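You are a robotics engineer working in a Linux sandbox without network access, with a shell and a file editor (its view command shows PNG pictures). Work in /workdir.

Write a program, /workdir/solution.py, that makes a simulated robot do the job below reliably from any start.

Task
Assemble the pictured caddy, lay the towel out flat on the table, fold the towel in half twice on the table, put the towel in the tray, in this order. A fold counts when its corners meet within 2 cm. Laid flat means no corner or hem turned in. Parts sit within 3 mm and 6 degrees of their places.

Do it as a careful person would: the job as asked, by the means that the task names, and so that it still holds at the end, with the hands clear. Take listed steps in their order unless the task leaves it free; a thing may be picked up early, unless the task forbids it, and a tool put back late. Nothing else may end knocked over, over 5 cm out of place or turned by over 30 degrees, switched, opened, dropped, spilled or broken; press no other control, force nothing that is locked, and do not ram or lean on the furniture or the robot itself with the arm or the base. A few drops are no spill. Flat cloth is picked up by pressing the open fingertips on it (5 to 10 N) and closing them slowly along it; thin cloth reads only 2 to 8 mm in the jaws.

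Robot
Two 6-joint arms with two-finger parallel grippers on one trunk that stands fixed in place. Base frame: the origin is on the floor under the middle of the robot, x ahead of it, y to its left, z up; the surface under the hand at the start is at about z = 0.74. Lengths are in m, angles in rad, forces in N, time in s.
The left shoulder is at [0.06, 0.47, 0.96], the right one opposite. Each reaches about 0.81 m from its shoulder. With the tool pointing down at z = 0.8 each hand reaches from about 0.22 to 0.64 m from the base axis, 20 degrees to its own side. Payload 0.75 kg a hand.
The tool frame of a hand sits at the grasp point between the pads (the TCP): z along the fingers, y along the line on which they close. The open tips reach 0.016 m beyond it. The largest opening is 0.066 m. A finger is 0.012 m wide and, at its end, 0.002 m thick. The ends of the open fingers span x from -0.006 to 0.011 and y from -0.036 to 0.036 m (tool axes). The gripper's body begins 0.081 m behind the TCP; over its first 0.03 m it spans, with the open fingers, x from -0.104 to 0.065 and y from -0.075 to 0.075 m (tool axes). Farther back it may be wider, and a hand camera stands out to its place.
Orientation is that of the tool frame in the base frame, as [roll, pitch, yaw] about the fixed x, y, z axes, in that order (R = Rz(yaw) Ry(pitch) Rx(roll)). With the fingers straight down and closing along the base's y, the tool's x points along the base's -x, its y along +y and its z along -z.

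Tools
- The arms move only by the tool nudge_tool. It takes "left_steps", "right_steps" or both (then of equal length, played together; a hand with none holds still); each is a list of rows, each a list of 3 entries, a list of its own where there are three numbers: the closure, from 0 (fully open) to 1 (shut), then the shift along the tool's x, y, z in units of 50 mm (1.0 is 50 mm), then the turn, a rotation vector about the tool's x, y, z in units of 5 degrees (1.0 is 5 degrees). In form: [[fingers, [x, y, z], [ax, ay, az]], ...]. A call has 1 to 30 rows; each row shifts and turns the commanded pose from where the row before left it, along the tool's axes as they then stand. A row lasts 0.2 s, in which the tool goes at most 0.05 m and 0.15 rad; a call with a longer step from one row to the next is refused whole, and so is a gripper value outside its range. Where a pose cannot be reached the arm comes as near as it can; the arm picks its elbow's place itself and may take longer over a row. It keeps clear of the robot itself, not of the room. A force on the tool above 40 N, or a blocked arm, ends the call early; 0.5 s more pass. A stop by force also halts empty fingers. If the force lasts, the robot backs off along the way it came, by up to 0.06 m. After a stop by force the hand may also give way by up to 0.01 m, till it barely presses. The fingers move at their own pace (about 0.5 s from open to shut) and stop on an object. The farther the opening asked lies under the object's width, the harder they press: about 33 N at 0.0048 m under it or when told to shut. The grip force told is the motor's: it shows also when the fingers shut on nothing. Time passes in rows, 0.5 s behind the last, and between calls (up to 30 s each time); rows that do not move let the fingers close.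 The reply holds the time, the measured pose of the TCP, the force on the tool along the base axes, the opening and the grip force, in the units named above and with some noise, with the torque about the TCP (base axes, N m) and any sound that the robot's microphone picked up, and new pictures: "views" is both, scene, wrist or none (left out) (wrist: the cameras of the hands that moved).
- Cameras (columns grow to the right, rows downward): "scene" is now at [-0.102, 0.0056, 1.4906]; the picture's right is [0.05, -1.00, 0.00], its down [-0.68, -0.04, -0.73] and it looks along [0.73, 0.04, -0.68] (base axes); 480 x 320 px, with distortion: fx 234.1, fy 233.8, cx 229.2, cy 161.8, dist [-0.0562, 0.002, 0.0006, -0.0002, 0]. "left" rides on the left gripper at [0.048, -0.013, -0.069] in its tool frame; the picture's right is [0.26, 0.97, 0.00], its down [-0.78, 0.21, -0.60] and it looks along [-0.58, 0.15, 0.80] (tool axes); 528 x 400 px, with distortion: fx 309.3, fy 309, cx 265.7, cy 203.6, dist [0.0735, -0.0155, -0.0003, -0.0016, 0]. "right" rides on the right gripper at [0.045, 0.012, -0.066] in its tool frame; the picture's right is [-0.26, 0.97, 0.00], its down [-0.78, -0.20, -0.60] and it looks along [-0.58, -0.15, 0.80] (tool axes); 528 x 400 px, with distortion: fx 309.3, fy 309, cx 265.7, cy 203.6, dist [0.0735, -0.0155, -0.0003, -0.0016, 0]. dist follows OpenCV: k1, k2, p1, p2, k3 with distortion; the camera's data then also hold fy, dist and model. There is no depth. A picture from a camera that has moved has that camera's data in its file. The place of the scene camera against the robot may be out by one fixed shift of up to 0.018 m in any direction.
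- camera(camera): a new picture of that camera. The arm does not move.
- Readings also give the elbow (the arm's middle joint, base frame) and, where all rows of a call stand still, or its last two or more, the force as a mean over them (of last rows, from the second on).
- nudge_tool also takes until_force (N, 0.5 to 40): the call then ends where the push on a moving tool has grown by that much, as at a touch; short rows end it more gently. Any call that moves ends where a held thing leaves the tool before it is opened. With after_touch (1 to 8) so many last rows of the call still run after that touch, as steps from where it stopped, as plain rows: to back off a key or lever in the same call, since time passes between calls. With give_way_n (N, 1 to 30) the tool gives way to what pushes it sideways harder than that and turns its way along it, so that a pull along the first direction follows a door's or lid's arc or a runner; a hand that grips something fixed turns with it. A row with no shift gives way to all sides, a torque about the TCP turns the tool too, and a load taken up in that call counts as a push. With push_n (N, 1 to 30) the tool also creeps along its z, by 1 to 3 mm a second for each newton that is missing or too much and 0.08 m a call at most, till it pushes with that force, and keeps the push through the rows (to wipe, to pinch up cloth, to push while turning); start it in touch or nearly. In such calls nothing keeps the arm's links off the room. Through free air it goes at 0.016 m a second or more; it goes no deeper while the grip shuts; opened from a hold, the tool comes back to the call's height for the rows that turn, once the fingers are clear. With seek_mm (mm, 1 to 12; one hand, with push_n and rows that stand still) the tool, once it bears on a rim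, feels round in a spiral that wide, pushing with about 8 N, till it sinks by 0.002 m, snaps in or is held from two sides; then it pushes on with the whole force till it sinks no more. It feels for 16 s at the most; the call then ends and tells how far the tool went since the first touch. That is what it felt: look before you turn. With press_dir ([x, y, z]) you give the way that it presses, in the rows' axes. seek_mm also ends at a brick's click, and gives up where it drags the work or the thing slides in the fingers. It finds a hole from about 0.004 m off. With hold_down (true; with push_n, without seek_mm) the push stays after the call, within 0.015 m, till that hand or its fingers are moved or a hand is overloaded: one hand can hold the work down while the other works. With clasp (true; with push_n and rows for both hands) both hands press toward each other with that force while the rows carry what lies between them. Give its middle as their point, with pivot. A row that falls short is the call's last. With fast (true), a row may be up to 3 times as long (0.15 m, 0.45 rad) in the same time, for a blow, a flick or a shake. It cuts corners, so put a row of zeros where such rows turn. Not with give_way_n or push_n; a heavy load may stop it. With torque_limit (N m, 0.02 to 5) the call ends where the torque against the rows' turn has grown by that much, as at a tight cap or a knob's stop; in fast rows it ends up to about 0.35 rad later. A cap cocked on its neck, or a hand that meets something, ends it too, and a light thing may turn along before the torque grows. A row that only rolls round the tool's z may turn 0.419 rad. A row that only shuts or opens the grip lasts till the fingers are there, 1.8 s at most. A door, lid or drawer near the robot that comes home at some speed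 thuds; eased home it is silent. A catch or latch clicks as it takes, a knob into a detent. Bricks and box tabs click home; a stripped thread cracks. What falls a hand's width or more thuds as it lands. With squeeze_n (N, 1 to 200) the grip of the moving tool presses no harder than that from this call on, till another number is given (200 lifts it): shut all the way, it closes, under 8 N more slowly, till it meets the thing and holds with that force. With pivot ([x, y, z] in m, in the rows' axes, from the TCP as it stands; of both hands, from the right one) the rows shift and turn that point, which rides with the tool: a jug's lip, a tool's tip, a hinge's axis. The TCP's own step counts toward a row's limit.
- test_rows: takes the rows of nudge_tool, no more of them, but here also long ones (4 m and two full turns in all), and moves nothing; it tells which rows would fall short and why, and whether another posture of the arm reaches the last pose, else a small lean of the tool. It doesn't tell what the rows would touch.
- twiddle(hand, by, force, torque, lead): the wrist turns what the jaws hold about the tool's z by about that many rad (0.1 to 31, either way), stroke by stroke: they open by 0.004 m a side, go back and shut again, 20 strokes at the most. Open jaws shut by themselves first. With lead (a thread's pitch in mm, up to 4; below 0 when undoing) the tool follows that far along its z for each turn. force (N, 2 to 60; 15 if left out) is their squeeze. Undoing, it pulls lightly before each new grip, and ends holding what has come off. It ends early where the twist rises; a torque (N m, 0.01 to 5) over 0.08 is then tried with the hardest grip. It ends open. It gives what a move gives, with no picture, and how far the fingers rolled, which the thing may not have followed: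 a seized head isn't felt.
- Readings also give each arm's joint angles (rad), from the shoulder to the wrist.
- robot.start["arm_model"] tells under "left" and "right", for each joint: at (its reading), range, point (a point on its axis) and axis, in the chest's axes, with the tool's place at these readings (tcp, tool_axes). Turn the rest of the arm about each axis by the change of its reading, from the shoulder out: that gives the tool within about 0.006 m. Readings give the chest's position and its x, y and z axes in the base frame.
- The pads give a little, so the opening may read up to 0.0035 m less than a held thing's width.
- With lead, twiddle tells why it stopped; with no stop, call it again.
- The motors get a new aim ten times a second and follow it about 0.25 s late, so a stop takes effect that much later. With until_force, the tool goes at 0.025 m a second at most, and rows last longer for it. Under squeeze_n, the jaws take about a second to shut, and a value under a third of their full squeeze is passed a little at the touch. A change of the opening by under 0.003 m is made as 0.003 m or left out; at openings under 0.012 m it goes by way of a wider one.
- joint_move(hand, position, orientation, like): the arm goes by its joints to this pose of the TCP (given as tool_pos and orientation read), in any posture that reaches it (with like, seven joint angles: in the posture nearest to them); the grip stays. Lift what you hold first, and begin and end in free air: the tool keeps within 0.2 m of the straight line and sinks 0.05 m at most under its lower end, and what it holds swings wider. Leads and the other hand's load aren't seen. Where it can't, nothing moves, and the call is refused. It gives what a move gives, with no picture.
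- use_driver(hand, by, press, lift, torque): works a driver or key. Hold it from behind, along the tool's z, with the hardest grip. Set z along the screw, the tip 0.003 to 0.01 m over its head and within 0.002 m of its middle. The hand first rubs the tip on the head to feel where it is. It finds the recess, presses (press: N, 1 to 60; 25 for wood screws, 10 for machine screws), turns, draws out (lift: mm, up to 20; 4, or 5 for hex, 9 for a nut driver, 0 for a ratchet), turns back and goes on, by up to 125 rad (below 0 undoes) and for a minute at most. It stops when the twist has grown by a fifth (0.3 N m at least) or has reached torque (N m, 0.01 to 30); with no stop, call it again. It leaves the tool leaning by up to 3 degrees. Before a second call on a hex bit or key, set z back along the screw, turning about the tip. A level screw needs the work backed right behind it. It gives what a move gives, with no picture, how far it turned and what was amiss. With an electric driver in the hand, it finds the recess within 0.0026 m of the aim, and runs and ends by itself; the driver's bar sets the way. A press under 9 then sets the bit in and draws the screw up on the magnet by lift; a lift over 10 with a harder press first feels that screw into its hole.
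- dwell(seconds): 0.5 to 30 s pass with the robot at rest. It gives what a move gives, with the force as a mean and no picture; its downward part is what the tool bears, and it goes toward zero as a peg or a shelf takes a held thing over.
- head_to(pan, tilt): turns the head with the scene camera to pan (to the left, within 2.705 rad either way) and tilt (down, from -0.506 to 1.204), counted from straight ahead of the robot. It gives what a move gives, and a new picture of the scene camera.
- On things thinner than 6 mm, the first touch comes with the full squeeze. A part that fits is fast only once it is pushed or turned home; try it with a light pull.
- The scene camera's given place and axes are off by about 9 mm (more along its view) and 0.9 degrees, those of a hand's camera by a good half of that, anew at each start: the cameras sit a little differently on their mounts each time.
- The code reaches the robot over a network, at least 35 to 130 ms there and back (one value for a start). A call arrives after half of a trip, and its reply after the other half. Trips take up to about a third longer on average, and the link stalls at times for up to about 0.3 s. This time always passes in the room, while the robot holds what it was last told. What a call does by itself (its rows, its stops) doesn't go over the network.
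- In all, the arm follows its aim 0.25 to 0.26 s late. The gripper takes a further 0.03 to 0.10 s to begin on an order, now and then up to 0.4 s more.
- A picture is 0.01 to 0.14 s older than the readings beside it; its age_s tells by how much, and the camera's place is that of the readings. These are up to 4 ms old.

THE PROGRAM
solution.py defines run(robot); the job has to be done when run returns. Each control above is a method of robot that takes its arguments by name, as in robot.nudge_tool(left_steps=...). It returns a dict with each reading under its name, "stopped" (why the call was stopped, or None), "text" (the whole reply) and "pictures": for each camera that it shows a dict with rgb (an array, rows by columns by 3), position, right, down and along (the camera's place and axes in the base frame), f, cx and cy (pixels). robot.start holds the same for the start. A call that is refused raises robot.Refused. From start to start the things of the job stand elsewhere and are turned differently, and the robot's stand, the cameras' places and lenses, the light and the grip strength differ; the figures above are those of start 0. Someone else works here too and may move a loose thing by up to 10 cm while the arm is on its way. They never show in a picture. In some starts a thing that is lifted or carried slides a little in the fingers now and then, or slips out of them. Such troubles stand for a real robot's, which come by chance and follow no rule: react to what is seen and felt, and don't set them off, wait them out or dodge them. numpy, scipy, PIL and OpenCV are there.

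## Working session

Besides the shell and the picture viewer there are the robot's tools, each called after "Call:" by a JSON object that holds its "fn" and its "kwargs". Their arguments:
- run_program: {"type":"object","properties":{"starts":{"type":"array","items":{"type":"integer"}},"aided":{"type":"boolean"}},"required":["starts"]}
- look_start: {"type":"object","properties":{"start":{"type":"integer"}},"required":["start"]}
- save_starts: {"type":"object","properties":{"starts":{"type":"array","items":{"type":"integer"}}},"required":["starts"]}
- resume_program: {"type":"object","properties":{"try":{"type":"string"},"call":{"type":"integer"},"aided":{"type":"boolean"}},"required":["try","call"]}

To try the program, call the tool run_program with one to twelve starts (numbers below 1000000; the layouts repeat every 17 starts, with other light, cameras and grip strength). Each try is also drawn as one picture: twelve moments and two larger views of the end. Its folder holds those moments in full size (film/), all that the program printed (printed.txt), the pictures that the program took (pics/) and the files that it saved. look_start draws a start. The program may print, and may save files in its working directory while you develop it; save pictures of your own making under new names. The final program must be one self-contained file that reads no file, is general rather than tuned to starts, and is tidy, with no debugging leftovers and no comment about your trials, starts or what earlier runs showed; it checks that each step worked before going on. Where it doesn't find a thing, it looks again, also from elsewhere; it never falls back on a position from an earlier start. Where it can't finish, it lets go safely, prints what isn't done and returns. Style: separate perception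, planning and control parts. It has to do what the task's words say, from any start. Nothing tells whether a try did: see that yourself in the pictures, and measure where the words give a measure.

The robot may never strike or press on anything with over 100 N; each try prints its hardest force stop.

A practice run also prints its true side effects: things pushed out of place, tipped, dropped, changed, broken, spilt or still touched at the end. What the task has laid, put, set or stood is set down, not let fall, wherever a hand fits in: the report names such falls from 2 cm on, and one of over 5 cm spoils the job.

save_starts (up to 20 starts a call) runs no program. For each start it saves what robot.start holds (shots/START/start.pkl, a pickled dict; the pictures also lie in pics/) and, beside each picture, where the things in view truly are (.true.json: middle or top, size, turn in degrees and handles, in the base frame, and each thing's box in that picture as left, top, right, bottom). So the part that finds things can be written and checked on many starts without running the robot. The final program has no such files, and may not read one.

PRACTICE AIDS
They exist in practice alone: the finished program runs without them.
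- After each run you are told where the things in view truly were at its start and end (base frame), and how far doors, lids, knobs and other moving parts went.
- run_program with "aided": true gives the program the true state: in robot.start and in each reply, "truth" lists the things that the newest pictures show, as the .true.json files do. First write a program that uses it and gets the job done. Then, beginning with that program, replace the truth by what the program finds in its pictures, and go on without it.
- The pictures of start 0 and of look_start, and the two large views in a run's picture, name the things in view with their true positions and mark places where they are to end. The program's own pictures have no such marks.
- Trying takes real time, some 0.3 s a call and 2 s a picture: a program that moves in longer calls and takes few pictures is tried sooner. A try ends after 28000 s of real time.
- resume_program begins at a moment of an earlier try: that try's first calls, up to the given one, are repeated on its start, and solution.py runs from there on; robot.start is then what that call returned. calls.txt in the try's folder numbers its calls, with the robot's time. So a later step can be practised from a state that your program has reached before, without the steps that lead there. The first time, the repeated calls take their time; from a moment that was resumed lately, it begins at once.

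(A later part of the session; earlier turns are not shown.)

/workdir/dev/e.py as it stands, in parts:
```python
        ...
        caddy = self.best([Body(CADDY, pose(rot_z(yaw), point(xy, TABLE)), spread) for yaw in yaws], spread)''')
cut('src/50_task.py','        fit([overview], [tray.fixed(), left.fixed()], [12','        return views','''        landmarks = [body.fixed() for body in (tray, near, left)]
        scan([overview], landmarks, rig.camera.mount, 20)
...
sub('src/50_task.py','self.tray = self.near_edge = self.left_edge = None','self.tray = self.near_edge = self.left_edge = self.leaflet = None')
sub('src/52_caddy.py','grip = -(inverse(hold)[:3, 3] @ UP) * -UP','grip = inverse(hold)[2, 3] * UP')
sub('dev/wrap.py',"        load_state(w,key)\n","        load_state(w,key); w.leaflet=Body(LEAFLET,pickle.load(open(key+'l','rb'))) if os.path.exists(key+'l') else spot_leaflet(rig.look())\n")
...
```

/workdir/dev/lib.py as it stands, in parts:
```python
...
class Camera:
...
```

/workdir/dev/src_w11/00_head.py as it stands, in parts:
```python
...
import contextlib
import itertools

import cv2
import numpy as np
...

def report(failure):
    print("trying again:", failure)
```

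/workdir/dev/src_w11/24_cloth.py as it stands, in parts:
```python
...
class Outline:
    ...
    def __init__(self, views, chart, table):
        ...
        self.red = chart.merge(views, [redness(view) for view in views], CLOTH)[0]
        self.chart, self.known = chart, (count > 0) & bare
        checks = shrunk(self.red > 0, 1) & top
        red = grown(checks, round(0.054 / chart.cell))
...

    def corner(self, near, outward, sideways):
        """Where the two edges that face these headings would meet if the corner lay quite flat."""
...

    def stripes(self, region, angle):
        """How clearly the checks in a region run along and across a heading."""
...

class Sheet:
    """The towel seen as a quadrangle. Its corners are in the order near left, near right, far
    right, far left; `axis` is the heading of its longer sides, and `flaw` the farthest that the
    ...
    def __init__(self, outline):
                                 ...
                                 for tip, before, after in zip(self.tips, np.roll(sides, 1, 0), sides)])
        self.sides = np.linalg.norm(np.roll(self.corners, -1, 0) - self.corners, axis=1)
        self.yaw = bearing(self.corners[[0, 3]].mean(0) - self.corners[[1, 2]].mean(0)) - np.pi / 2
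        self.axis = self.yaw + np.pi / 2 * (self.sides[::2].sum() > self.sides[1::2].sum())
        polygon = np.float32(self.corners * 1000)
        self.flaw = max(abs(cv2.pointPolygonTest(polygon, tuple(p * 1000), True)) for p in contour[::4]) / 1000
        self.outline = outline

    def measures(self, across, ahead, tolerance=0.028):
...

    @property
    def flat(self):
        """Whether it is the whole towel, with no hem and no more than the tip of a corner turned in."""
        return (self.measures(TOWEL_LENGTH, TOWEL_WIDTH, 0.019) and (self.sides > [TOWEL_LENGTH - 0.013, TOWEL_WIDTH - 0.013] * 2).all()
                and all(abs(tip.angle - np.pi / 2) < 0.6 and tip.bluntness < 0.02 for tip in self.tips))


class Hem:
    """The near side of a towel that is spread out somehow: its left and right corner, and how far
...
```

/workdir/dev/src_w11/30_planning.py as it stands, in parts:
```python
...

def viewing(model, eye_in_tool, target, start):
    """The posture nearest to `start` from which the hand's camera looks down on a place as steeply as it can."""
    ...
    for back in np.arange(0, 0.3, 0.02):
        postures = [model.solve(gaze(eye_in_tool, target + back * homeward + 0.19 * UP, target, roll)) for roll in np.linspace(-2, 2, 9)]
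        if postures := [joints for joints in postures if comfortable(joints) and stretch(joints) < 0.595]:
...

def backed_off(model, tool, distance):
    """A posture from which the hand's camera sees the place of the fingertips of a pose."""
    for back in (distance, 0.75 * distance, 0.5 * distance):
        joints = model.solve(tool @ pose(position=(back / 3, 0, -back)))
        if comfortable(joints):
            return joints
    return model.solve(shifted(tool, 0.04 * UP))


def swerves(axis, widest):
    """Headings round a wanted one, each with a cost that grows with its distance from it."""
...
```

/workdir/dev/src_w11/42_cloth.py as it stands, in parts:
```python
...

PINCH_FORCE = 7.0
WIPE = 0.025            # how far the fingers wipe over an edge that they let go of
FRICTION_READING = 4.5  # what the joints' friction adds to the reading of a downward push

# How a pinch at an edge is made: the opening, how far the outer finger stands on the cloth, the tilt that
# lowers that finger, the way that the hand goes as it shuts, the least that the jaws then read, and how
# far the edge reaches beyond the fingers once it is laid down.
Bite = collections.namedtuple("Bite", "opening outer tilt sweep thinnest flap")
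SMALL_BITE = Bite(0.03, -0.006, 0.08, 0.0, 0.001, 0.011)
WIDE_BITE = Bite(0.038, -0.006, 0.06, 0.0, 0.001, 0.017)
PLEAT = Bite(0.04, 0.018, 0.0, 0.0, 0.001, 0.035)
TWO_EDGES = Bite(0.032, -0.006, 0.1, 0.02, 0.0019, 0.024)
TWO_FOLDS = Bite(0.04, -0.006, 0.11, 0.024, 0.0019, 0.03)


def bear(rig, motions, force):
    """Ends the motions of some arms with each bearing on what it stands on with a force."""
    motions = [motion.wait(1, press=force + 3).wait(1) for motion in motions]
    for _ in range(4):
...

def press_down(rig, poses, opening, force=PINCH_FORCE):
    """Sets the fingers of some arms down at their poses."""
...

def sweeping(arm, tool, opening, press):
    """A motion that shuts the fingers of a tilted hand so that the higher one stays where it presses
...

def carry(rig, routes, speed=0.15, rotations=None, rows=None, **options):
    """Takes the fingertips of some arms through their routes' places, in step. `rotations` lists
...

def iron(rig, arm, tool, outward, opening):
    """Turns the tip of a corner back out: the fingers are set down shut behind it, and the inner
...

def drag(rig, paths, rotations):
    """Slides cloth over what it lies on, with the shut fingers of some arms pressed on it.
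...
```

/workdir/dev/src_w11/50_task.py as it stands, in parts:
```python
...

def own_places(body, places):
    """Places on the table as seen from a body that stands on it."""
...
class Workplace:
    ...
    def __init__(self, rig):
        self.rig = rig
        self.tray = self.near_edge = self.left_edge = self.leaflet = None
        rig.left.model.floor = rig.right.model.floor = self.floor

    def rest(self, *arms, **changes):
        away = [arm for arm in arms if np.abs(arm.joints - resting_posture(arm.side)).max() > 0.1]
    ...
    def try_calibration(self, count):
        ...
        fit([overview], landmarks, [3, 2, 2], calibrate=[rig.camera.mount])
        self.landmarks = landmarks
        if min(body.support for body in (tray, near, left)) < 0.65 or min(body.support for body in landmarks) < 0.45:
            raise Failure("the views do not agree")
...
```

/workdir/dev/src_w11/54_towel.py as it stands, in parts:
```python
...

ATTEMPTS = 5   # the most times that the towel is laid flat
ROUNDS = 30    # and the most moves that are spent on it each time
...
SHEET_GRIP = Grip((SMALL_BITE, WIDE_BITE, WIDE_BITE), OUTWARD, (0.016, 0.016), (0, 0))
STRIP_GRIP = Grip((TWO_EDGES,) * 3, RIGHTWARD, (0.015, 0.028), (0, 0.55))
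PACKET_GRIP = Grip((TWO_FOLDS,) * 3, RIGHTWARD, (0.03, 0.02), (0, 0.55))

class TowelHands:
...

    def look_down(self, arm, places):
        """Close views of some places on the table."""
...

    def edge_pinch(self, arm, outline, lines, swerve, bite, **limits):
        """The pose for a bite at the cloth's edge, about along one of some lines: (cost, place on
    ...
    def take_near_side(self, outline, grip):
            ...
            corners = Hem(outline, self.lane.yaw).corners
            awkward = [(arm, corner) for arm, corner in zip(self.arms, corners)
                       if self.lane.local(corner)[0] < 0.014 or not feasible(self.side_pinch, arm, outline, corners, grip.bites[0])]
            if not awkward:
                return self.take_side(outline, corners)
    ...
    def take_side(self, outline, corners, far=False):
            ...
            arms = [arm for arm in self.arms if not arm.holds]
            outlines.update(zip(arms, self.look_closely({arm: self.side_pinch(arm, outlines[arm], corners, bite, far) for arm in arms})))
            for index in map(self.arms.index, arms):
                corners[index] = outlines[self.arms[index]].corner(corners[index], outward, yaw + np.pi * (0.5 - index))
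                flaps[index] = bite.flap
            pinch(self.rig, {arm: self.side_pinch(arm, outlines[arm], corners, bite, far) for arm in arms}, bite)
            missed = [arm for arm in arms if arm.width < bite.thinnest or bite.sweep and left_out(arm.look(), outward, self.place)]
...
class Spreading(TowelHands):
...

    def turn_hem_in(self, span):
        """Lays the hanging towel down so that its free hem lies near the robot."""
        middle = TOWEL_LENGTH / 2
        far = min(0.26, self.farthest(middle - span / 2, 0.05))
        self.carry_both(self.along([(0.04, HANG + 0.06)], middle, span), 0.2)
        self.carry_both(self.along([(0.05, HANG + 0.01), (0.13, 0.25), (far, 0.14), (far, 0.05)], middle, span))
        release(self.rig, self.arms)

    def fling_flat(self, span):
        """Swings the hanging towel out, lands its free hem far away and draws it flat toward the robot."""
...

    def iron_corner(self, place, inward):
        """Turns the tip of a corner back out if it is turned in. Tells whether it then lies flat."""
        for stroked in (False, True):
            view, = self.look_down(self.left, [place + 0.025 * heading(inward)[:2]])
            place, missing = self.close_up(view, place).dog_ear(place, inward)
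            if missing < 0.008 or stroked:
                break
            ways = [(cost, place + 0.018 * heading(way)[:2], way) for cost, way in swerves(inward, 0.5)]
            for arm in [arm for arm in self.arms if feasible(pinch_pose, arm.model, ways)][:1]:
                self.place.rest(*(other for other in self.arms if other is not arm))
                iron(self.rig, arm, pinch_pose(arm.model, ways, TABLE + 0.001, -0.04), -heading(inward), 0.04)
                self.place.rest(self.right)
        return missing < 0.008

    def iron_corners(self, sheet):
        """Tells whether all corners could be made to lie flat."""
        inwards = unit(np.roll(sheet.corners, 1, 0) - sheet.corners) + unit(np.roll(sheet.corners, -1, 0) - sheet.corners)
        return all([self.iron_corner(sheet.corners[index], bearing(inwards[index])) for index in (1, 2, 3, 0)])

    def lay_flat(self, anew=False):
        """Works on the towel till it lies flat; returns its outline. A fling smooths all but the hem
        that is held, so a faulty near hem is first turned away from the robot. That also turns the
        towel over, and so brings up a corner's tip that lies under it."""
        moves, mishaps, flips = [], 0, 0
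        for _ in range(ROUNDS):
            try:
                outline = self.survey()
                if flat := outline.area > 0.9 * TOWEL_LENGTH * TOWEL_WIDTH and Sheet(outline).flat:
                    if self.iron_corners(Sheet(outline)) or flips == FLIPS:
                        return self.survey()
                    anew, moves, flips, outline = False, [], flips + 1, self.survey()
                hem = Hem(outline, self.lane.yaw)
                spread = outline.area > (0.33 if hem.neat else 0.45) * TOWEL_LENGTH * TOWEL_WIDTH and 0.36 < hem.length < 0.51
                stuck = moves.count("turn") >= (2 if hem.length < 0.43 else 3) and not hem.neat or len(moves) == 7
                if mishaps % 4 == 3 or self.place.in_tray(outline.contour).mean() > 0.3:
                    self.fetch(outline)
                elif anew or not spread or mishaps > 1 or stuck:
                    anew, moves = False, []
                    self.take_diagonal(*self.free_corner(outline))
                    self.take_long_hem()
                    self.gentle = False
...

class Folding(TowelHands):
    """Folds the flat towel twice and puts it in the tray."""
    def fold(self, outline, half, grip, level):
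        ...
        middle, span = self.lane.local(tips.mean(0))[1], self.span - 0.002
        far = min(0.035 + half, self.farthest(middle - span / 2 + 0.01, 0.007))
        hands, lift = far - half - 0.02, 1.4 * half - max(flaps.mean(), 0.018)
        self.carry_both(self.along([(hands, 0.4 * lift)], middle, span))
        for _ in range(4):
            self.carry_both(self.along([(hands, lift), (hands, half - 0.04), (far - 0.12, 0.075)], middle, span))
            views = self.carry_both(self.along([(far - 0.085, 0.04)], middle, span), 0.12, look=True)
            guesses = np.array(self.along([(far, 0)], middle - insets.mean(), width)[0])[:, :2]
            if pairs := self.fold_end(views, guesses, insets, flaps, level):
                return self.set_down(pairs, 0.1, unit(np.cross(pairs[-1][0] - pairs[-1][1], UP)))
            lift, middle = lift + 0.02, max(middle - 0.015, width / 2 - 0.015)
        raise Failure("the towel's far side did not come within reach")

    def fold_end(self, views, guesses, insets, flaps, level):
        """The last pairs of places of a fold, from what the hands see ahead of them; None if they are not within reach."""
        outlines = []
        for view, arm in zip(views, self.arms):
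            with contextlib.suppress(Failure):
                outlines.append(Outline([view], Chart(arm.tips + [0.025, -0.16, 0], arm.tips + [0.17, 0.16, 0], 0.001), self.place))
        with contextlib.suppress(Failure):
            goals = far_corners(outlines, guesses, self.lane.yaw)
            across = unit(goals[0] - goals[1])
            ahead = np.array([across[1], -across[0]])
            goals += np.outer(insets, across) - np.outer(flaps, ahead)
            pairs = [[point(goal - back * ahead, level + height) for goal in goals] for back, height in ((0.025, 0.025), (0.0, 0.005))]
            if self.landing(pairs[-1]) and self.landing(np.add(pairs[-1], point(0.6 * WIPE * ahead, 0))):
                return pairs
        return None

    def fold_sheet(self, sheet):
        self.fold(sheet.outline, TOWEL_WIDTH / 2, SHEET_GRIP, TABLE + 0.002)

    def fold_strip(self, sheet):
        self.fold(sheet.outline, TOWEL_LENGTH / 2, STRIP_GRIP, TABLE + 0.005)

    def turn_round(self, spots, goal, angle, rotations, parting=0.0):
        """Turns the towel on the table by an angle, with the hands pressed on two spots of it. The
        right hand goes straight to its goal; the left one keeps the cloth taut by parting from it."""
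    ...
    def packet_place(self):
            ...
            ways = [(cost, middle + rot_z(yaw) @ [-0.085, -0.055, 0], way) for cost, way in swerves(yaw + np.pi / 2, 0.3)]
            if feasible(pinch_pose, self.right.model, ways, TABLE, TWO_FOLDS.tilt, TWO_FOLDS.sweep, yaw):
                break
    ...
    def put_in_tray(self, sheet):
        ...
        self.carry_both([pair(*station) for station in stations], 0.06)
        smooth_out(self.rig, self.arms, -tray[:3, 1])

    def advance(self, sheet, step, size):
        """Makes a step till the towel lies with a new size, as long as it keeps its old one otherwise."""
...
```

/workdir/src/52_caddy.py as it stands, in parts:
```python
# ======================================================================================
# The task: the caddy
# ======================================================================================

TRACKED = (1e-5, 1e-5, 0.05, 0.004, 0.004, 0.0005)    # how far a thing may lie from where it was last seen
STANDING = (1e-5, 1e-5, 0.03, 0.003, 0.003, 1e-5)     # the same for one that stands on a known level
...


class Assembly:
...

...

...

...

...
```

```bash
cd /workdir && python3 - <<'E'
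import sys; sys.path.insert(0,'dev')
from sub import *
# ---------------- head
sub('src/00_head.py','import itertools\n','import itertools\nimport time\n')
sub('src/00_head.py','''def report(failure):''','''# A picture that shows something quite unforeseen can also make a calculation fail.
TROUBLES = (Failure, ValueError, IndexError, cv2.error)


def report(failure):''')

# ---------------- perception
sub('src/24_cloth.py','''        self.chart, self.known = chart, (count > 0) & bare
''','''        self.chart, self.seen, self.known = chart, count > 0, (count > 0) & bare
''')
cut('src/24_cloth.py','    def corner(self, near, outward, sideways):','    def stripes(','''    def shows(self, place):
        """Whether the views show a place and what is round it."""
        return lookup(self.seen, self.chart.cells(place[:2] + circle(0.012, 0)[:, :2])).all()

    def edges_at(self, tip, outward, sideways):
        """The lines of the two edges that face these headings, a little way from the tip between them."""
        return (fit_edge(self.edge_points(tip - 0.05 * heading(sideways)[:2], outward, 0.03)),
                fit_edge(self.edge_points(tip - 0.045 * heading(outward)[:2], sideways, 0.025)))

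    def corner(self, near, outward, sideways):
        """Where the two edges that face these headings would meet if the corner lay quite flat."""
        tip = self.tip_toward(bearing(heading(outward) + heading(sideways)), near).place
        with contextlib.suppress(Failure):
            if length((corner := crossing(*self.edges_at(tip, outward, sideways))) - tip) < 0.025:
                return corner
        return tip

    def dog_ear(self, near, inward):
        """Where a corner would lie if it were flat, and how far short of that the cloth ends. If its
        edges are not square to each other, more than its tip is turned in."""
        tip = self.tip_toward(inward + np.pi, near).place
        with contextlib.suppress(Failure):
            edges = self.edges_at(tip, inward + 0.75 * np.pi, inward - 0.75 * np.pi)
            if abs(edges[0][1] @ edges[1][1]) < 0.24:
                offsets = self.contour - (corner := crossing(*edges))
                return corner, (offsets @ heading(inward)[:2]).min(where=np.linalg.norm(offsets, axis=1) < 0.06, initial=0.06)
        return tip - 0.015 * heading(inward)[:2], 0.025

''')
sub('src/24_cloth.py','''class Sheet:
''','''def checked_extent(view, middle):
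    """The width and the length of the folded towel at a place, by its red checks, which show also in the white tray."""
    chart = Chart(middle[:2] - 0.2, middle[:2] + 0.2, 0.001)
    red = shrunk(chart.merge([view], [redness(view)], CLOTH + 0.006)[0] > 0, 1)
    labels = cv2.connectedComponents(np.uint8(grown(red, 12)))[1]
    if not red.any():
        raise Failure("the towel is not in view")
    return np.sort(cv2.minAreaRect(np.float32(chart.xy[red & (labels == np.bincount(labels[red]).argmax())]))[1])


def side_lengths(corners):
    return np.linalg.norm(np.roll(corners, -1, 0) - corners, axis=1)


class Sheet:
''')
sub('src/24_cloth.py','''        self.sides = np.linalg.norm(np.roll(self.corners, -1, 0) - self.corners, axis=1)
''','''        self.sides = side_lengths(self.corners)
''')
sub('src/24_cloth.py','''        polygon = np.float32(self.corners * 1000)
        self.flaw = max(abs(cv2.pointPolygonTest(polygon, tuple(p * 1000), True)) for p in contour[::4]) / 1000
        self.outline = outline
''','''        self.outline, self.flaw = outline, outline.distance_from(self.corners)
''')
sub('src/24_cloth.py','''    def shows(self, place):''','''    def distance_from(self, corners):
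        """The farthest that the outline lies from the sides of a polygon."""
        polygon = np.float32(corners * 1000)
        return max(abs(cv2.pointPolygonTest(polygon, tuple(place * 1000), True)) for place in self.contour[::4]) / 1000

    def shows(self, place):''')
cut('src/24_cloth.py','''
    @property
    def flat(self):''','class Hem:','\n\n')
sub('src/24_cloth.py','''    @property
    def neat(self):''','''    @property
    def fair(self):
        return -0.045 < self.length - TOWEL_LENGTH < 0.03 and self.waviness < 0.03

    @property
    def neat(self):''')

# ---------------- planning
sub('src/30_planning.py','def viewing(model, eye_in_tool, target, start):','def viewing(model, eye_in_tool, target, start, height):')
sub('src/30_planning.py','target + back * homeward + 0.19 * UP','target + back * homeward + height * UP')
cut('src/30_planning.py','def backed_off(','def swerves(','''def backed_off(model, tool, distance):
    """A posture from which the hand's camera sees the place of the fingertips of a pose."""
    for back, aside in itertools.product((distance, 0.75 * distance, 0.5 * distance), (0.04, 0.06, 0.02)):
        joints = model.solve(tool @ pose(position=(aside, 0, -back)))
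        if comfortable(joints):
            return joints
    return model.solve(shifted(tool, 0.04 * UP))


''')

# ---------------- control
cut('src/42_cloth.py','PINCH_FORCE = 7.0','def bear(','''WIPE = 0.025            # how far the fingers wipe over an edge that they let go of
FRICTION_READING = 4.5  # what the joints' friction adds to the reading of a downward push

# How a pinch at an edge is made: the opening, how far the outer finger stands on the cloth, the tilt that
# lowers that finger, the way that the hand goes as it shuts, the force with which it bears on the table,
# the least that the jaws then read, and how far the edge reaches beyond the fingers once it is laid down.
Bite = collections.namedtuple("Bite", "opening outer tilt sweep force thinnest flap")
SMALL_BITE = Bite(0.03, -0.006, 0.08, 0.0, 7.0, 0.001, 0.011)
WIDE_BITE = Bite(0.038, -0.006, 0.06, 0.0, 7.0, 0.001, 0.017)
PLEAT = Bite(0.04, 0.018, 0.0, 0.0, 7.0, 0.001, 0.035)
TWO_EDGES = (Bite(0.034, -0.006, 0.09, 0.021, 9.0, 0.00195, 0.026), Bite(0.038, -0.006, 0.055, 0.026, 11.0, 0.00195, 0.03),
             Bite(0.043, -0.006, 0.075, 0.028, 12.0, 0.00195, 0.034))
TWO_FOLDS = (Bite(0.04, -0.006, 0.11, 0.023, 8.0, 0.00195, 0.03), Bite(0.044, -0.006, 0.1, 0.027, 10.0, 0.00195, 0.034),
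             Bite(0.044, -0.006, 0.075, 0.028, 12.0, 0.00195, 0.034))


''')
sub('src/42_cloth.py','def press_down(rig, poses, opening, force=PINCH_FORCE):','def press_down(rig, poses, opening, force):')
cut('src/42_cloth.py','def sweeping(','def carry(','''def sweeping(arm, tool, bite, press):
    """A motion that shuts the fingers of a tilted hand so that the higher one stays where it presses
    on the cloth, while the lower one sweeps over the table and turns the edge up against it. The
    hand is sent a little ahead, since the table's friction holds it back."""
    side, step = np.sign(tool[2, 1]), abs(tool[2, 1]) * bite.opening
    arm.opening = width = arm.width
    start, motion = arm.tool, arm.plan().wait(1, press=press)
    inward, rotation = unit(point(side * tool[:2, 1], 0)), start[:3, :3]
    pivot = apply(start, [0, side * width / 2, FINGER_TIP]) + (bite.sweep - bite.opening / 2) * inward
    for gap in np.linspace(width, 0, int(width / 0.004) + 2)[1:]:
        more = step * (1 / max(gap, bite.opening / SCOOP) - 1 / max(width, bite.opening / SCOOP))
        steeper, same = (pose(each, pivot - each @ [0, side * gap / 2, FINGER_TIP])
                         for each in (turn(more * np.cross(inward, UP)) @ start[:3, :3], rotation))
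        motion.line(reached := steeper if usable(arm.model, steeper) else same, rows=1, opening=gap)
        rotation = reached[:3, :3]
    return motion


def pinch(rig, poses, bite):
    """Presses the open fingers of some arms down astride an edge of the cloth, shuts them slowly
    and eases off. Cloth that slides on the fingers meanwhile ends a call, which is then taken up again."""
    press_down(rig, poses, bite.opening, bite.force)
    presses = {arm: arm.press + 0.35 * bite.force for arm in poses}
    for _ in range(4 if bite.sweep else 0):
        with contextlib.suppress(Stopped):
            if sweeps := [sweeping(arm, tool, bite, presses[arm]) for arm, tool in poses.items() if arm.width > 0.012]:
                rig.play(*sweeps)
            break
    rig.grip(list(poses), 0.0, 1 if bite.sweep else 4)
    lifted = {arm: shifted(arm.tool, 0.012 * UP) for arm in poses}
    for _ in range(2):
        with contextlib.suppress(Stopped):
            return rig.play(*[arm.plan().wait(1, press=0).line(tool, 0.06) for arm, tool in lifted.items()])


''')
cut('src/42_cloth.py','def iron(','def drag(','''def iron(rig, arm, start, end, rotation):
    """Turns the tip of a corner back out. The shut fingers feel for the cloth at a place behind it,
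    pass just above the cloth to where the tip belongs, and press it down there."""
    rotation = arm.model.tool(arm.plan().reach(end, rotation))[:3, :3]
    tool = arm.model.tool(arm.plan().reach(start, rotation))
    rig.play(arm.plan().goto(shifted(tool, 0.04 * UP), opening=0.0))
    press_down(rig, {arm: tool}, 0.0, 3.0)
    level, rotation = arm.tips[2], arm.tool[:3, :3]
    motion = arm.plan().wait(1, press=0).carry(arm.tips + 0.004 * UP, 2, rotation).carry(point(end, level + 0.0035), 7, rotation)
    with contextlib.suppress(Stopped):
        bear(rig, [motion.carry(point(end, level), 2, rotation)], 4.0)
    rig.play(arm.plan().wait(1, press=0).carry(arm.tips + 0.06 * UP, 3, arm.tool[:3, :3]))


''')

# ---------------- workplace
sub('src/50_task.py','''        self.landmarks = landmarks
''','')
sub('src/50_task.py','''def own_places(body, places):''','''ROBOT_TIME, REAL_TIME = 6000.0, 21000.0  # how long the job may take, by the robot's clock and by the computer's


def own_places(body, places):''')
sub('src/50_task.py','''        self.rig = rig
        self.tray =''','''        self.rig, self.began = rig, time.time()
        self.tray =''')
sub('src/50_task.py','''    def rest(self, *arms''','''    @property
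    def time_left(self):
        return ROBOT_TIME * (1 - max(self.rig.reading["t"] / ROBOT_TIME, (time.time() - self.began) / REAL_TIME))

    def rest(self, *arms''')

# ---------------- towel
T='src/54_towel.py'
cut(T,'ATTEMPTS = 5 ','CREEP =','''ATTEMPT_TIME = 900.0  # about how long it takes to lay the towel flat, fold it and put it away
FLIPS = 3      # how often it is turned over for the sake of a corner's tip
''')
sub(T,"STRIP_GRIP = Grip((TWO_EDGES,) * 3,","STRIP_GRIP = Grip(TWO_EDGES,")
sub(T,"PACKET_GRIP = Grip((TWO_FOLDS,) * 3,","PACKET_GRIP = Grip(TWO_FOLDS,")
sub(T,"TWO_FOLDS.tilt, TWO_FOLDS.sweep","TWO_FOLDS[0].tilt, TWO_FOLDS[0].sweep")
cut(T,'    def look_down(self','    def edge_pinch(','''    def look_down(self, arm, place, height):
        """A hand's view of a place on the table."""
        joints = viewing(arm.model, arm.camera.pose(), point(place, TABLE), arm.joints, height)
        return self.rig.play(arm.plan().swing(joints, 0.25, opening=OPENING), look=True)[0]

''')
sub(T,'''            awkward = [(arm, corner) for arm, corner in zip(self.arms, corners)
                       if self.lane.local(corner)[0] < 0.014 or not feasible(self.side_pinch, arm, outline, corners, grip.bites[0])]
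''','''            awkward = [(arm, corner) for arm, corner in zip(self.arms, corners) if self.lane.local(corner)[0] < 0.014
                       or corner[0] < 0.272 or not feasible(self.side_pinch, arm, outline, corners, grip.bites[0])]
''')
sub(T,'''            outlines.update(zip(arms, self.look_closely({arm: self.side_pinch(arm, outlines[arm], corners, bite, far) for arm in arms})))
            for index in map(self.arms.index, arms):
                corners[index] = outlines[self.arms[index]].corner(corners[index], outward, yaw + np.pi * (0.5 - index))
                flaps[index] = bite.flap
''','''            close_ups = self.look_closely({arm: self.side_pinch(arm, outlines[arm], corners, bite, far) for arm in arms})
            for index, close_up in zip(map(self.arms.index, arms), close_ups):
                flaps[index] = bite.flap
                if close_up.shows(corners[index]):
                    outlines[self.arms[index]] = close_up
                    corners[index] = close_up.corner(corners[index], outward, yaw + np.pi * (0.5 - index))
''')
cut(T,'    def turn_hem_in(self','    def fling_flat(','''    def turn_hem_in(self, span):
        """Lays the hanging towel down so that its free hem lies near the robot, and is drawn straight on the way."""
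        middle = TOWEL_LENGTH / 2
        far = min(0.26, self.farthest(middle - span / 2, 0.05))
        self.carry_both(self.along([(0.02, HANG + 0.06)], middle, span), 0.2)
        self.carry_both(self.along([(0.025, HANG), (0.13, 0.26), (far, 0.19 + 0.26 - far), (far, 0.05)], middle, span))
        release(self.rig, self.arms)

''')
cut(T,'    def iron_corner(self','class Folding(','''    def iron_corner(self, place, inward):
        """Turns the tip of a corner back out if it is turned in. Returns where the corner is, and whether it then lies flat."""
        way, rotation = heading(inward)[:2], pointing_down(-0.6)
        for stroked in (False, True):
            place, missing = self.close_up(self.look_down(self.left, place + 0.025 * way, 0.19), place).dog_ear(place, inward)
            start, end = (point(place + depth * way, CLOTH) for depth in (np.clip(0.02 + 2 * missing, 0.045, 0.07), 0.007))
            if missing < 0.008 + 0.003 * stroked or stroked or not at_ease(self.left.model, end, rotation, 0.597):
                break
            iron(self.rig, self.left, start, end, rotation)
        return place, missing < 0.008 + 0.003 * stroked

    def iron_corners(self, sheet):
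        """Looks at each corner from close by. Tells whether no hem is turned in, and whether all corners could be made to lie flat."""
        inwards = unit(np.roll(sheet.corners, 1, 0) - sheet.corners) + unit(np.roll(sheet.corners, -1, 0) - sheet.corners)
        corners, flat = zip(*[self.iron_corner(corner, bearing(inward)) for corner, inward in zip(sheet.corners, inwards)])
        lacks = [TOWEL_LENGTH, TOWEL_WIDTH] * 2 - side_lengths(np.array(corners))
        return lacks.max() < 0.013 and self.survey().distance_from(np.array(corners)) < 0.022, all(flat)

    def next_move(self, outline, moves, anew):
        """What to do with a towel that is not flat. A fling smooths all but the hem that is held, so a
        faulty near hem is first turned away from the robot. That also turns the towel over, and so
        brings up a corner's tip that lies under it."""
        hem, turns = Hem(outline, self.lane.yaw), moves.count("turn")
        spread = outline.area > (0.33 if hem.neat else 0.45) * TOWEL_LENGTH * TOWEL_WIDTH and 0.36 < hem.length < 0.51
        if anew or not spread or len(moves) >= 7 or not hem.fair and turns >= (2 if hem.length < 0.42 else 3):
            return "open"
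        if moves[-1:] in (["open"], ["turn"]):
            return "fling" if hem.neat or hem.fair and turns else "turn"
        return "fling" if hem.neat and moves[-1:] != ["iron"] and moves[-2:] != ["fling"] * 2 else "turn"

    def make_move(self, move, outline):
        if move == "open":
            self.take_diagonal(*self.free_corner(outline))
            self.take_long_hem()
            self.gentle = False
            return self.turn_hem_in(self.hang(False))
        taut = Hem(outline, self.lane.yaw).neat
        self.take_near_side(outline, HEM_GRIP)
        (self.fling_flat if move == "fling" else self.turn_hem_in)(self.hang(taut))

    def lay_flat(self, anew):
        """Works on the towel till it lies flat; returns its outline."""
        moves, mishaps, flips = [], 0, 0
        while self.place.time_left > 0.4 * ATTEMPT_TIME:
            try:
                outline = self.survey()
                if outline.area > 0.96 * TOWEL_LENGTH * TOWEL_WIDTH and Sheet(outline).measures(TOWEL_LENGTH, TOWEL_WIDTH, 0.038):
                    hems, corners = self.iron_corners(Sheet(outline))
                    if hems and (corners or flips >= FLIPS):
                        return self.survey()
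                    anew, moves, flips, outline = False, moves[-1:] if corners else ["iron"], flips + (not corners), self.survey()
                if mishaps % 4 == 3 or self.place.in_tray(outline.contour).mean() > 0.3:
                    self.fetch(outline)
                else:
                    move = self.next_move(outline, moves, anew or mishaps > 1)
                    anew, moves = False, (moves if move != "open" else []) + [move]
                    self.make_move(move, outline)
                mishaps = 0
            except TROUBLES as trouble:
                report(trouble)
                self.let_go()
                self.gentle, mishaps = False, mishaps + 1
        raise Failure("the towel could not be laid flat")


''')
cut(T,'        far = min(0.035 + half','    def fold_sheet(','''        far = min(0.035 + half, self.farthest(middle - span / 2 + 0.01, 0.007))
        hands, lift = far - half - 0.02, 1.45 * half - max(flaps.mean(), 0.018)
        ends, ahead = np.array(self.along([(far, 0)], middle - insets.mean(), width)[0])[:, :2], heading(self.lane.yaw)[:2]
        self.carry_both(self.along([(hands, 0.4 * lift)], middle, span))
        for _ in range(4):
            self.carry_both(self.along([(hands, lift), (hands, half - 0.04), (far - 0.12, 0.075)], middle, span))
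            views, lack = self.carry_both(self.along([(far - 0.085, 0.04)], middle, span), 0.12, look=True), 0.01
            with contextlib.suppress(Failure):
                ends = self.far_ends(views, ends)
                lack = next((lack for lack in np.arange(0, 0.05, 0.005) if feasible(self.fold_end, ends - lack * ahead, insets, flaps, level)), 0.05)
            if lack == 0:
                pairs = self.fold_end(ends, insets, flaps, level)
                return self.set_down(pairs, 0.1, unit(np.cross(pairs[-1][0] - pairs[-1][1], UP)))
            ends, lift = ends - lack * ahead, lift + lack + 0.02
            far = self.lane.local(ends.mean(0))[0]
        raise Failure("the towel's far side did not come within reach")

    def far_ends(self, views, guesses):
        """The ends of the towel's far side, from what the hands see ahead of them."""
        outlines = []
        for view, arm in zip(views, self.arms):
            with contextlib.suppress(Failure):
                outlines.append(Outline([view], Chart(arm.tips + [0.025, -0.16, 0], arm.tips + [0.17, 0.16, 0], 0.001), self.place))
        return far_corners(outlines, guesses, self.lane.yaw)

    def fold_end(self, ends, insets, flaps, level):
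        """The last pairs of places of a fold. Fails if they, or the wipe after it, are out of reach."""
        across = unit(ends[0] - ends[1])
        ahead = np.array([across[1], -across[0]])
        goals = ends + np.outer(insets, across) - np.outer(flaps, ahead)
        pairs = [[point(goal - back * ahead, level + height) for goal in goals] for back, height in ((0.025, 0.025), (0.0, 0.005))]
        for way in (0.6 * WIPE, 0.0):
            self.landing(np.add(pairs[-1], point(way * ahead, 0)))
        return pairs

''')
sub(T,'''        smooth_out(self.rig, self.arms, -tray[:3, 1])
''','''        release(self.rig, self.arms, 0.016)
''')
cut(T,'    def advance(self',None,'''    def advance(self, sheet, step, across, ahead):
        """Makes a step till the towel lies with a new size, as long as it keeps its old one otherwise.
        What hangs over the table's edge doesn't show."""
        for _ in range(3):
            try:
                step(sheet)
            except TROUBLES as trouble:
                report(trouble)
                self.let_go()
            before, sheet = sheet, Sheet(self.survey())
            overhangs = min(self.lane.local(corner)[0] for corner in sheet.corners) < 0.01
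            if any(sheet.measures(across, ahead - hidden) for hidden in (0.0, 0.03 * overhangs)):
                return sheet
            if not sheet.measures(*before.sides[:2], 0.04):
                break
        raise Failure("the towel does not lie as it should")

    def fold_twice(self, outline):
        """Returns the sheet of the folded towel."""
        long, short = TOWEL_LENGTH, TOWEL_WIDTH / 2
        sheet = self.turn_strip(self.advance(Sheet(outline), self.fold_sheet, long, short))
        return self.advance(sheet, self.fold_strip, short, long / 2)

    def lies_neatly(self, arm, outline):
        """Whether the layers of the twice folded towel lie on each other: if not, it is the larger for it."""
        middle = outline.contour.mean(0)
        excess = checked_extent(self.look_down(arm, middle, 0.42), middle) - [TOWEL_WIDTH / 2, TOWEL_LENGTH / 2]
        self.place.rest(arm)
        return (excess < 0.022).all()

    def return_tray(self, home):
        for _ in range(3):
            try:
                self.survey()
                return self.move_tray(home, 0.025)
            except TROUBLES as trouble:
                report(trouble)
                self.withdraw(self.arms)

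    def stow(self, sheet):
        """Puts the folded towel in the tray, which is slid nearer for that, and back again. While there
        is time to start over, only a neatly folded towel will do."""
        sheet = self.turn_packet(sheet)
        if not self.lies_neatly(self.left, sheet.outline) and self.place.time_left > ATTEMPT_TIME:
            raise Failure("the corners of the folded towel do not meet")
        home = self.place.tray.pose()
        for _ in range(2):
            try:
                self.move_tray(self.beside(sheet), 0.012)
                self.put_in_tray(Sheet(self.survey()))
                break
            except TROUBLES as trouble:
                report(trouble)
                self.withdraw(self.arms)
            if not (sheet := Sheet(self.survey())).measures(TOWEL_LENGTH / 2, TOWEL_WIDTH / 2) or self.place.in_tray(sheet.corners).any():
                break
        self.return_tray(home)
        outline = self.survey()
        if not self.place.in_tray(outline.contour, -0.005).all():
            raise Failure("the towel does not lie in the tray")
        if not self.lies_neatly(self.right, outline):
            raise Failure("the corners of the towel in the tray do not meet")
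''')
open('/workdir/src/60_run.py','w').write('''# ======================================================================================
# The whole job
# ======================================================================================

def assemble_caddy(place):
    Assembly(place).assemble()


def put_towel_away(place):
    """Lays the towel flat, folds it and puts it in the tray; starts over if it comes undone."""
    spreading, folding = Spreading(place), Folding(place)
    for attempt in itertools.count():
        outline = spreading.lay_flat(anew=attempt > 0)
        try:
            return folding.stow(folding.fold_twice(outline))
        except TROUBLES as trouble:
            folding.let_go()
            if place.time_left < ATTEMPT_TIME:
                raise
            report(trouble)


def run(robot):
    place, undone = Workplace(Rig(robot)), []
    try:
        place.calibrate()
    except Failure as failure:
        print("nothing is done:", failure)
        return
    for name, job in (("the caddy", assemble_caddy), ("the towel", put_towel_away)):
        try:
            job(place)
        except TROUBLES as trouble:
            undone.append(f"{name} is not done: {trouble}")
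            TowelHands(place).withdraw([place.rig.left, place.rig.right])
    print("; ".join(undone) or "done")
''')
sub('src/52_caddy.py','''            except Failure as failure:
                lost = True
                report(failure)''','''            except TROUBLES as trouble:
                lost = True
                report(trouble)''')
sub('src/50_task.py','''            with contextlib.suppress(Failure):
                return self.try_calibration(count)''','''            with contextlib.suppress(*TROUBLES):
                return self.try_calibration(count)''')
E
python3 dev/build.py; cat dev/fake2.py dev/fake.py | head -120
```

```text
# dry run of the folding and tray steps, with clearances between the hands and to the assembled caddy
from fake import *
from scipy.spatial import cKDTree
BOX=np.array(list(itertools.product(np.linspace(-.104,.065,9),np.linspace(-.075,.075,8),(-.081,-.096,-.111))))
BACK=np.array(list(itertools.product(np.linspace(-.045,.045,4),np.linspace(-.045,.045,4),np.linspace(-.11,-.22,6))))
FIN=np.array([[0,y,z] for y in (-.03,0,.03) for z in np.linspace(.016,-.08,5)])
def cloud(a,q):
    T=a.model.tool(q); (_,_,_),(e,wr,_)=links(q+a.model.offsets.value); arm=apply(a.model.base(),np.linspace(wr,e,6))
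    return np.vstack([apply(T,np.vstack([BOX,BACK,FIN])),arm])
for n in (sys.argv[1:] or range(17)):
    n=int(n); run=sorted(glob.glob(f'/workdir/runs/0[2-5]?_start{n}')+glob.glob(f'/workdir/runs/0[2-5]?_start{n+17}'))[-1].split('/')[-1]
    Arm.joints,Arm.width,Arm.read=OLD; T=load(run)[2]; rig,w=dry(run); F=Folding(w); S=Spreading(w); L,R=rig.left,rig.right; lane=F.lane; print('==',n,lane.frame[:2,3].round(3))
    c=T['sink caddy']; cad=pose(rot_z(np.radians(c['yaw'])),point(apply(w.toMine,c['centre']),TABLE))
    brush=np.array([apply(cad,[s*abs(PARTS[-1].seat[0,3]),0,z]) for s in (1,-1) for z in np.linspace(0,.1,8)]) 
    worst=[9,9]; where=[]; play0=rig.play
    def play(*ms,**o):
        N=max(len(m.steps) for m in ms); Q={a:[rig.J[a]]*N for a in (L,R)}
        for m in ms: Q[m.arm]=[m.steps[min(i,len(m.steps)-1)][0] for i in range(N)]
        for ql,qr in zip(Q[L],Q[R]):
            A,B=cloud(L,ql),cloud(R,qr); d=cKDTree(A).query(B)[0].min(); d<worst[0] and where.__setitem__(slice(None),[fingertips(a.model.tool(q)).round(3) for a,q in ((L,ql),(R,qr))]); worst[0]=min(worst[0],d); worst[1]=min(worst[1],cKDTree(brush).query(B)[0].min())
        return play0(*ms,**o)
    rig.play=play; cur=[None]; Arm.width=property(lambda s:max(.0045,s.opening)); Arm.look=lambda s:None
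    def closely(s,poses):
        rig.play(*[a.plan().swing(backed_off(a.model,T,.12),.25,opening=OPENING) for a,T in poses.items()]); return [cur[0].outline]*len(poses)
    TowelHands.look_closely=closely; lib.Outline=lambda *a:None; lib.far_corners=lambda o,g,y:g+[0,.02]; lib.left_out=lambda *a:False
    def survey(s): w.rest(L,R); s.lane=Lane(w.near_edge,w.left_edge,w.tray); return cur[0].outline
    TowelHands.survey=survey; lib.Sheet=lambda o:cur[0]; lib.Hem=lambda o,y:type('H',(),{'corners':o.c[:2].copy()})
    def made(c):
        s=sheet(lane,0,1,0,1); c=np.array(sorted(c,key=lambda p:(bearing(p-c.mean(0))-np.pi/2)%(2*np.pi))); s.corners=c; s.outline=Rect(c); s.sides=np.linalg.norm(np.roll(c,-1,0)-c,axis=1)
        s.yaw=bearing(c[[0,3]].mean(0)-c[[1,2]].mean(0))-np.pi/2; s.axis=s.yaw+np.pi/2*(s.sides[0]>s.sides[1]); return s
    if not hasattr(lib,'_tr'): lib._tr=Folding.turn_round
    def tr(s,spots,goal,angle,*rot):
        lib._tr(s,spots,goal,angle,*rot); mid=np.mean(spots,0); end=goal[:2]+rot_z(angle)[:2,:2]@(mid-spots[1])
        cur[0]=made((cur[0].corners-mid)@rot_z(-angle/CREEP)[:2,:2]+end)
    Folding.turn_round=tr
    def step(name,f):
        t=rig.time; worst[:]=9,9
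        try: f(); print('  ',name,'ok',round(rig.time-t),'clear',np.round(worst,3),where if worst[0]<.02 else "",[(a.tips[:2].round(3).tolist(),round(np.degrees(np.arccos(min(1,-a.tool[2,2]))))) for a in (L,R)] if name in('tray','fold2') else '')
        except Failure as e: print('  ',name,'FAIL',e)
    def rest(): w.rest(L,R); L.opening=R.opening=OPENING
    s=cur[0]=sheet(lane,.045,.375,0,.468); os.environ.get('F1') and step('fold1',lambda:(F.fold_sheet(s),rest()))
    inw=unit(np.roll(s.corners,1,0)-s.corners)+unit(np.roll(s.corners,-1,0)-s.corners)
    cur[0]=sheet(lane,.045,.21,0,.468); step('turn',lambda:F.turn_strip(cur[0])); c=lane.local(cur[0].corners[1])[1]
    step('fold2',lambda:F.fold_strip(cur[0])); far=lane.local(R.tips)[0]; rest()
    cur[0]=sheet(lane,far-.234,far,c,c+.165); step('packet',lambda:F.turn_packet(cur[0])); s=cur[0]; home=w.tray.pose(); g=F.beside(s)
    print('    packet',s.corners.mean(0).round(3),round(s.axis,2),'tray',home[:2,3].round(3),g[:2,3].round(3))
    step('trayL',lambda:F.move_tray(g,.012)); step('tray',lambda:F.put_in_tray(s)); print('     in tray',[apply(inverse(w.tray.pose()),a.tips).round(3) for a in (L,R)]); rest()
    step('trayR',lambda:F.move_tray(home,.025))
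# kinematic dry run: a robot that reaches every command exactly, to test planning code without the simulator
from d import *
import lib
OLD=Arm.joints,Arm.width,Arm.read
def dry(run,call=None):
    Arm.joints,Arm.width,Arm.read=OLD
    rig,V,T=load(run); w=rig.w; J={a:resting_posture(a.side) for a in (rig.left,rig.right)}
    Arm.joints=property(lambda s:J[s]); Arm.width=property(lambda s:max(.002,s.opening)); Arm.read=lambda s,n:np.array([0,0,20.])
    def play(*ms,look=False,**o):
        for m in ms:
            Q=np.array([s[0] for s in m.steps]); jump=np.abs(np.diff(Q,axis=0)).max()
            if jump>(.6 if o.get('fast') else .3): print('   jump',m.arm.side,round(jump,2),(i:=np.abs(np.diff(Q,axis=0)).max(1).argmax()),len(Q),Q[i].round(2),Q[i+1].round(2),fingertips(m.arm.model.tool(Q[i])))
            J[m.arm],m.arm.opening,m.arm.press=m.steps[-1]
        rig.time+=max(len(m.steps) for m in ms)*.2+1
        return [None]*len(ms)
    def grip(arms,op,rows,**o):
        for a in arms: a.opening=op
    rig.play=play; rig.grip=grip; rig.time=0; rig.J=J; rig.look=lambda:None
    return rig,w
class Rect:
    "stands for an outline: a rectangle"
    def __init__(s,c): s.c=np.array(c)[:,:2]; s.poly=np.float32(s.c*1000); s.contour=s.c
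    def border(s,inner,inward):
        P=inner[:2]+np.arange(.02,-.07,-.001)[:,None]*heading(inward)[:2]; k=[i for i,p in enumerate(P) if cv2.pointPolygonTest(s.poly,tuple(p*1000),False)>0]
        return P[k[-1]] if k else inner[:2]
    def corner(s,near,*a): return s.c[np.linalg.norm(s.c-near[:2],axis=1).argmin()]
    area=.1
def sheet(lane,a0,a1,c0,c1):
    class S: pass
    s=S(); s.corners=np.array([lane.at(*p)[:2] for p in ((a0,c1),(a0,c0),(a1,c0),(a1,c1))]); s.yaw=lane.yaw; s.sides=np.array([c1-c0,a1-a0]*2); s.axis=lane.yaw+np.pi/2*(c1-c0>a1-a0); s.outline=Rect(s.corners); return s
def rect(lane,a0,c0,deep,wide,yaw=0):
    s=sheet(lane,0,deep,0,wide); o=lane.at(a0,c0)[:2]; s.corners=o+(s.corners-lane.at(0,0)[:2])@rot_z(yaw)[:2,:2].T; s.yaw+=yaw; s.axis+=yaw; s.outline=Rect(s.corners); return s
if __name__=='__main__':
    for n in (sys.argv[1:] or (0,1,2,3,4,5,8,16)):
        rig,w=dry(sorted(glob.glob(f'/workdir/runs/0[2-4]?_start{n}'))[-1].split('/')[-1]); S=Spreading(w); F=Folding(w); L,R=rig.left,rig.right; lane=S.lane; print('==',n)
        cur=[None]; Arm.width=property(lambda s:max(.0045,s.opening))
        def closely(s,poses):
            rig.play(*[a.plan().swing(backed_off(a.model,T,.12),.25,opening=OPENING) for a,T in poses.items()]); return [cur[0]]*len(poses)
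        TowelHands.look_closely=closely; lib.Outline=lambda *a:None; lib.far_corners=lambda o,g,y:g+[0,.02]; lib.left_out=lambda *a:False; Arm.look=lambda s:None; lib.Sheet=lambda o:rect(lane,*(lane.local(R.tips)-[.03,.047]),.468,.165,0); TowelHands.outline=TowelHands.survey=lambda s:cur[0]
        lib.Hem=lambda o,y:type('H',(),{'corners':o.c[:2].copy()})
        if not hasattr(lib,'_so'):
            lib._so=lib.smooth_out
            def so(rig,arms,o): print('      wipe',[next((way for way in (WIPE, 0.018, 0.01,0) if feasible(wiping, arm, way * o)), None) for arm in arms]); lib._so(rig,arms,o)
            lib.smooth_out=so
        def step(name,f):
            t=rig.time
            try: f(); print('  ',name,'ok',round(rig.time-t),[(lane.local(a.tips).round(3).tolist(),round(np.degrees(np.arccos(min(1,-a.tool[2,2]))))) for a in (L,R)])
            except Failure as e: print('  ',name,'FAIL',e)
        def rest():
            w.rest(L,R); L.opening=R.opening=OPENING
        s=sheet(lane,.06,.3,0,.468); cur[0]=s.outline
        step('side',lambda:S.take_near_side(s.outline,HEM_BITES)); step('fling',lambda:S.fling_flat(S.hang(True))); rest()
        S.take_near_side(s.outline,HEM_BITES); step('hem',lambda:S.turn_hem_in(S.hang(False))); rest()
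        step('slide',lambda:S.slide_corner(L,lane.at(.004,.49))); rest(); step('slideR',lambda:S.slide_corner(R,lane.at(.004,0))); rest()
        for a in (R,): rig.play(a.plan().swing(a.plan().reach(point(w.tray.place,TABLE+.03)+[-.08,.07,0],pointing_down(0)),opening=0)); step('laydown',lambda:S.lay_down(a)); rest()
        s=sheet(lane,.045,.375,0,.468); cur[0]=s.outline; step('fold1',lambda:F.fold_sheet(s)); rest()
        s=sheet(lane,.045,.21,0,.468); step('turn',lambda:F.turn_strip(s))
        c=lane.local(R.tips)[1]-.047
        a0=lane.local(R.tips)[0]-.03; rest(); s=rect(lane,a0,c,.468,.165,.05); cur[0]=s.outline; step('fold2',lambda:F.fold_strip(s))
        far=lane.local(R.tips)[0]; s=sheet(lane,far-.234,far,c,c+.165); rest(); cur[0]=s.outline; home=w.tray.place; g=F.handy_place()
        print('    tray',home.round(3),round(w.tray.yaw,2),'shift',(g-home).round(3),'gap',round(min(lane.local(s.corners[1])[1]-lane.local(p+g-home)[1] for p in apply(w.tray.pose(),TRAY.solids[0])),3))
        def moved(s): rest(); w.tray=Body(TRAY,pose(rot_z(w.tray.yaw),G[0]))
        G=[g]; Folding.survey=moved; step('trayL',lambda:F.move_tray(g)); G=[home]; step('trayR',lambda:F.move_tray(home)); G=[g]; F.move_tray(g); del Folding.survey
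        step('tray',lambda:F.put_in_tray(s)); print('     in tray',[apply(inverse(w.tray.pose()),a.tips).round(3) for a in (L,R)]); rest()
```

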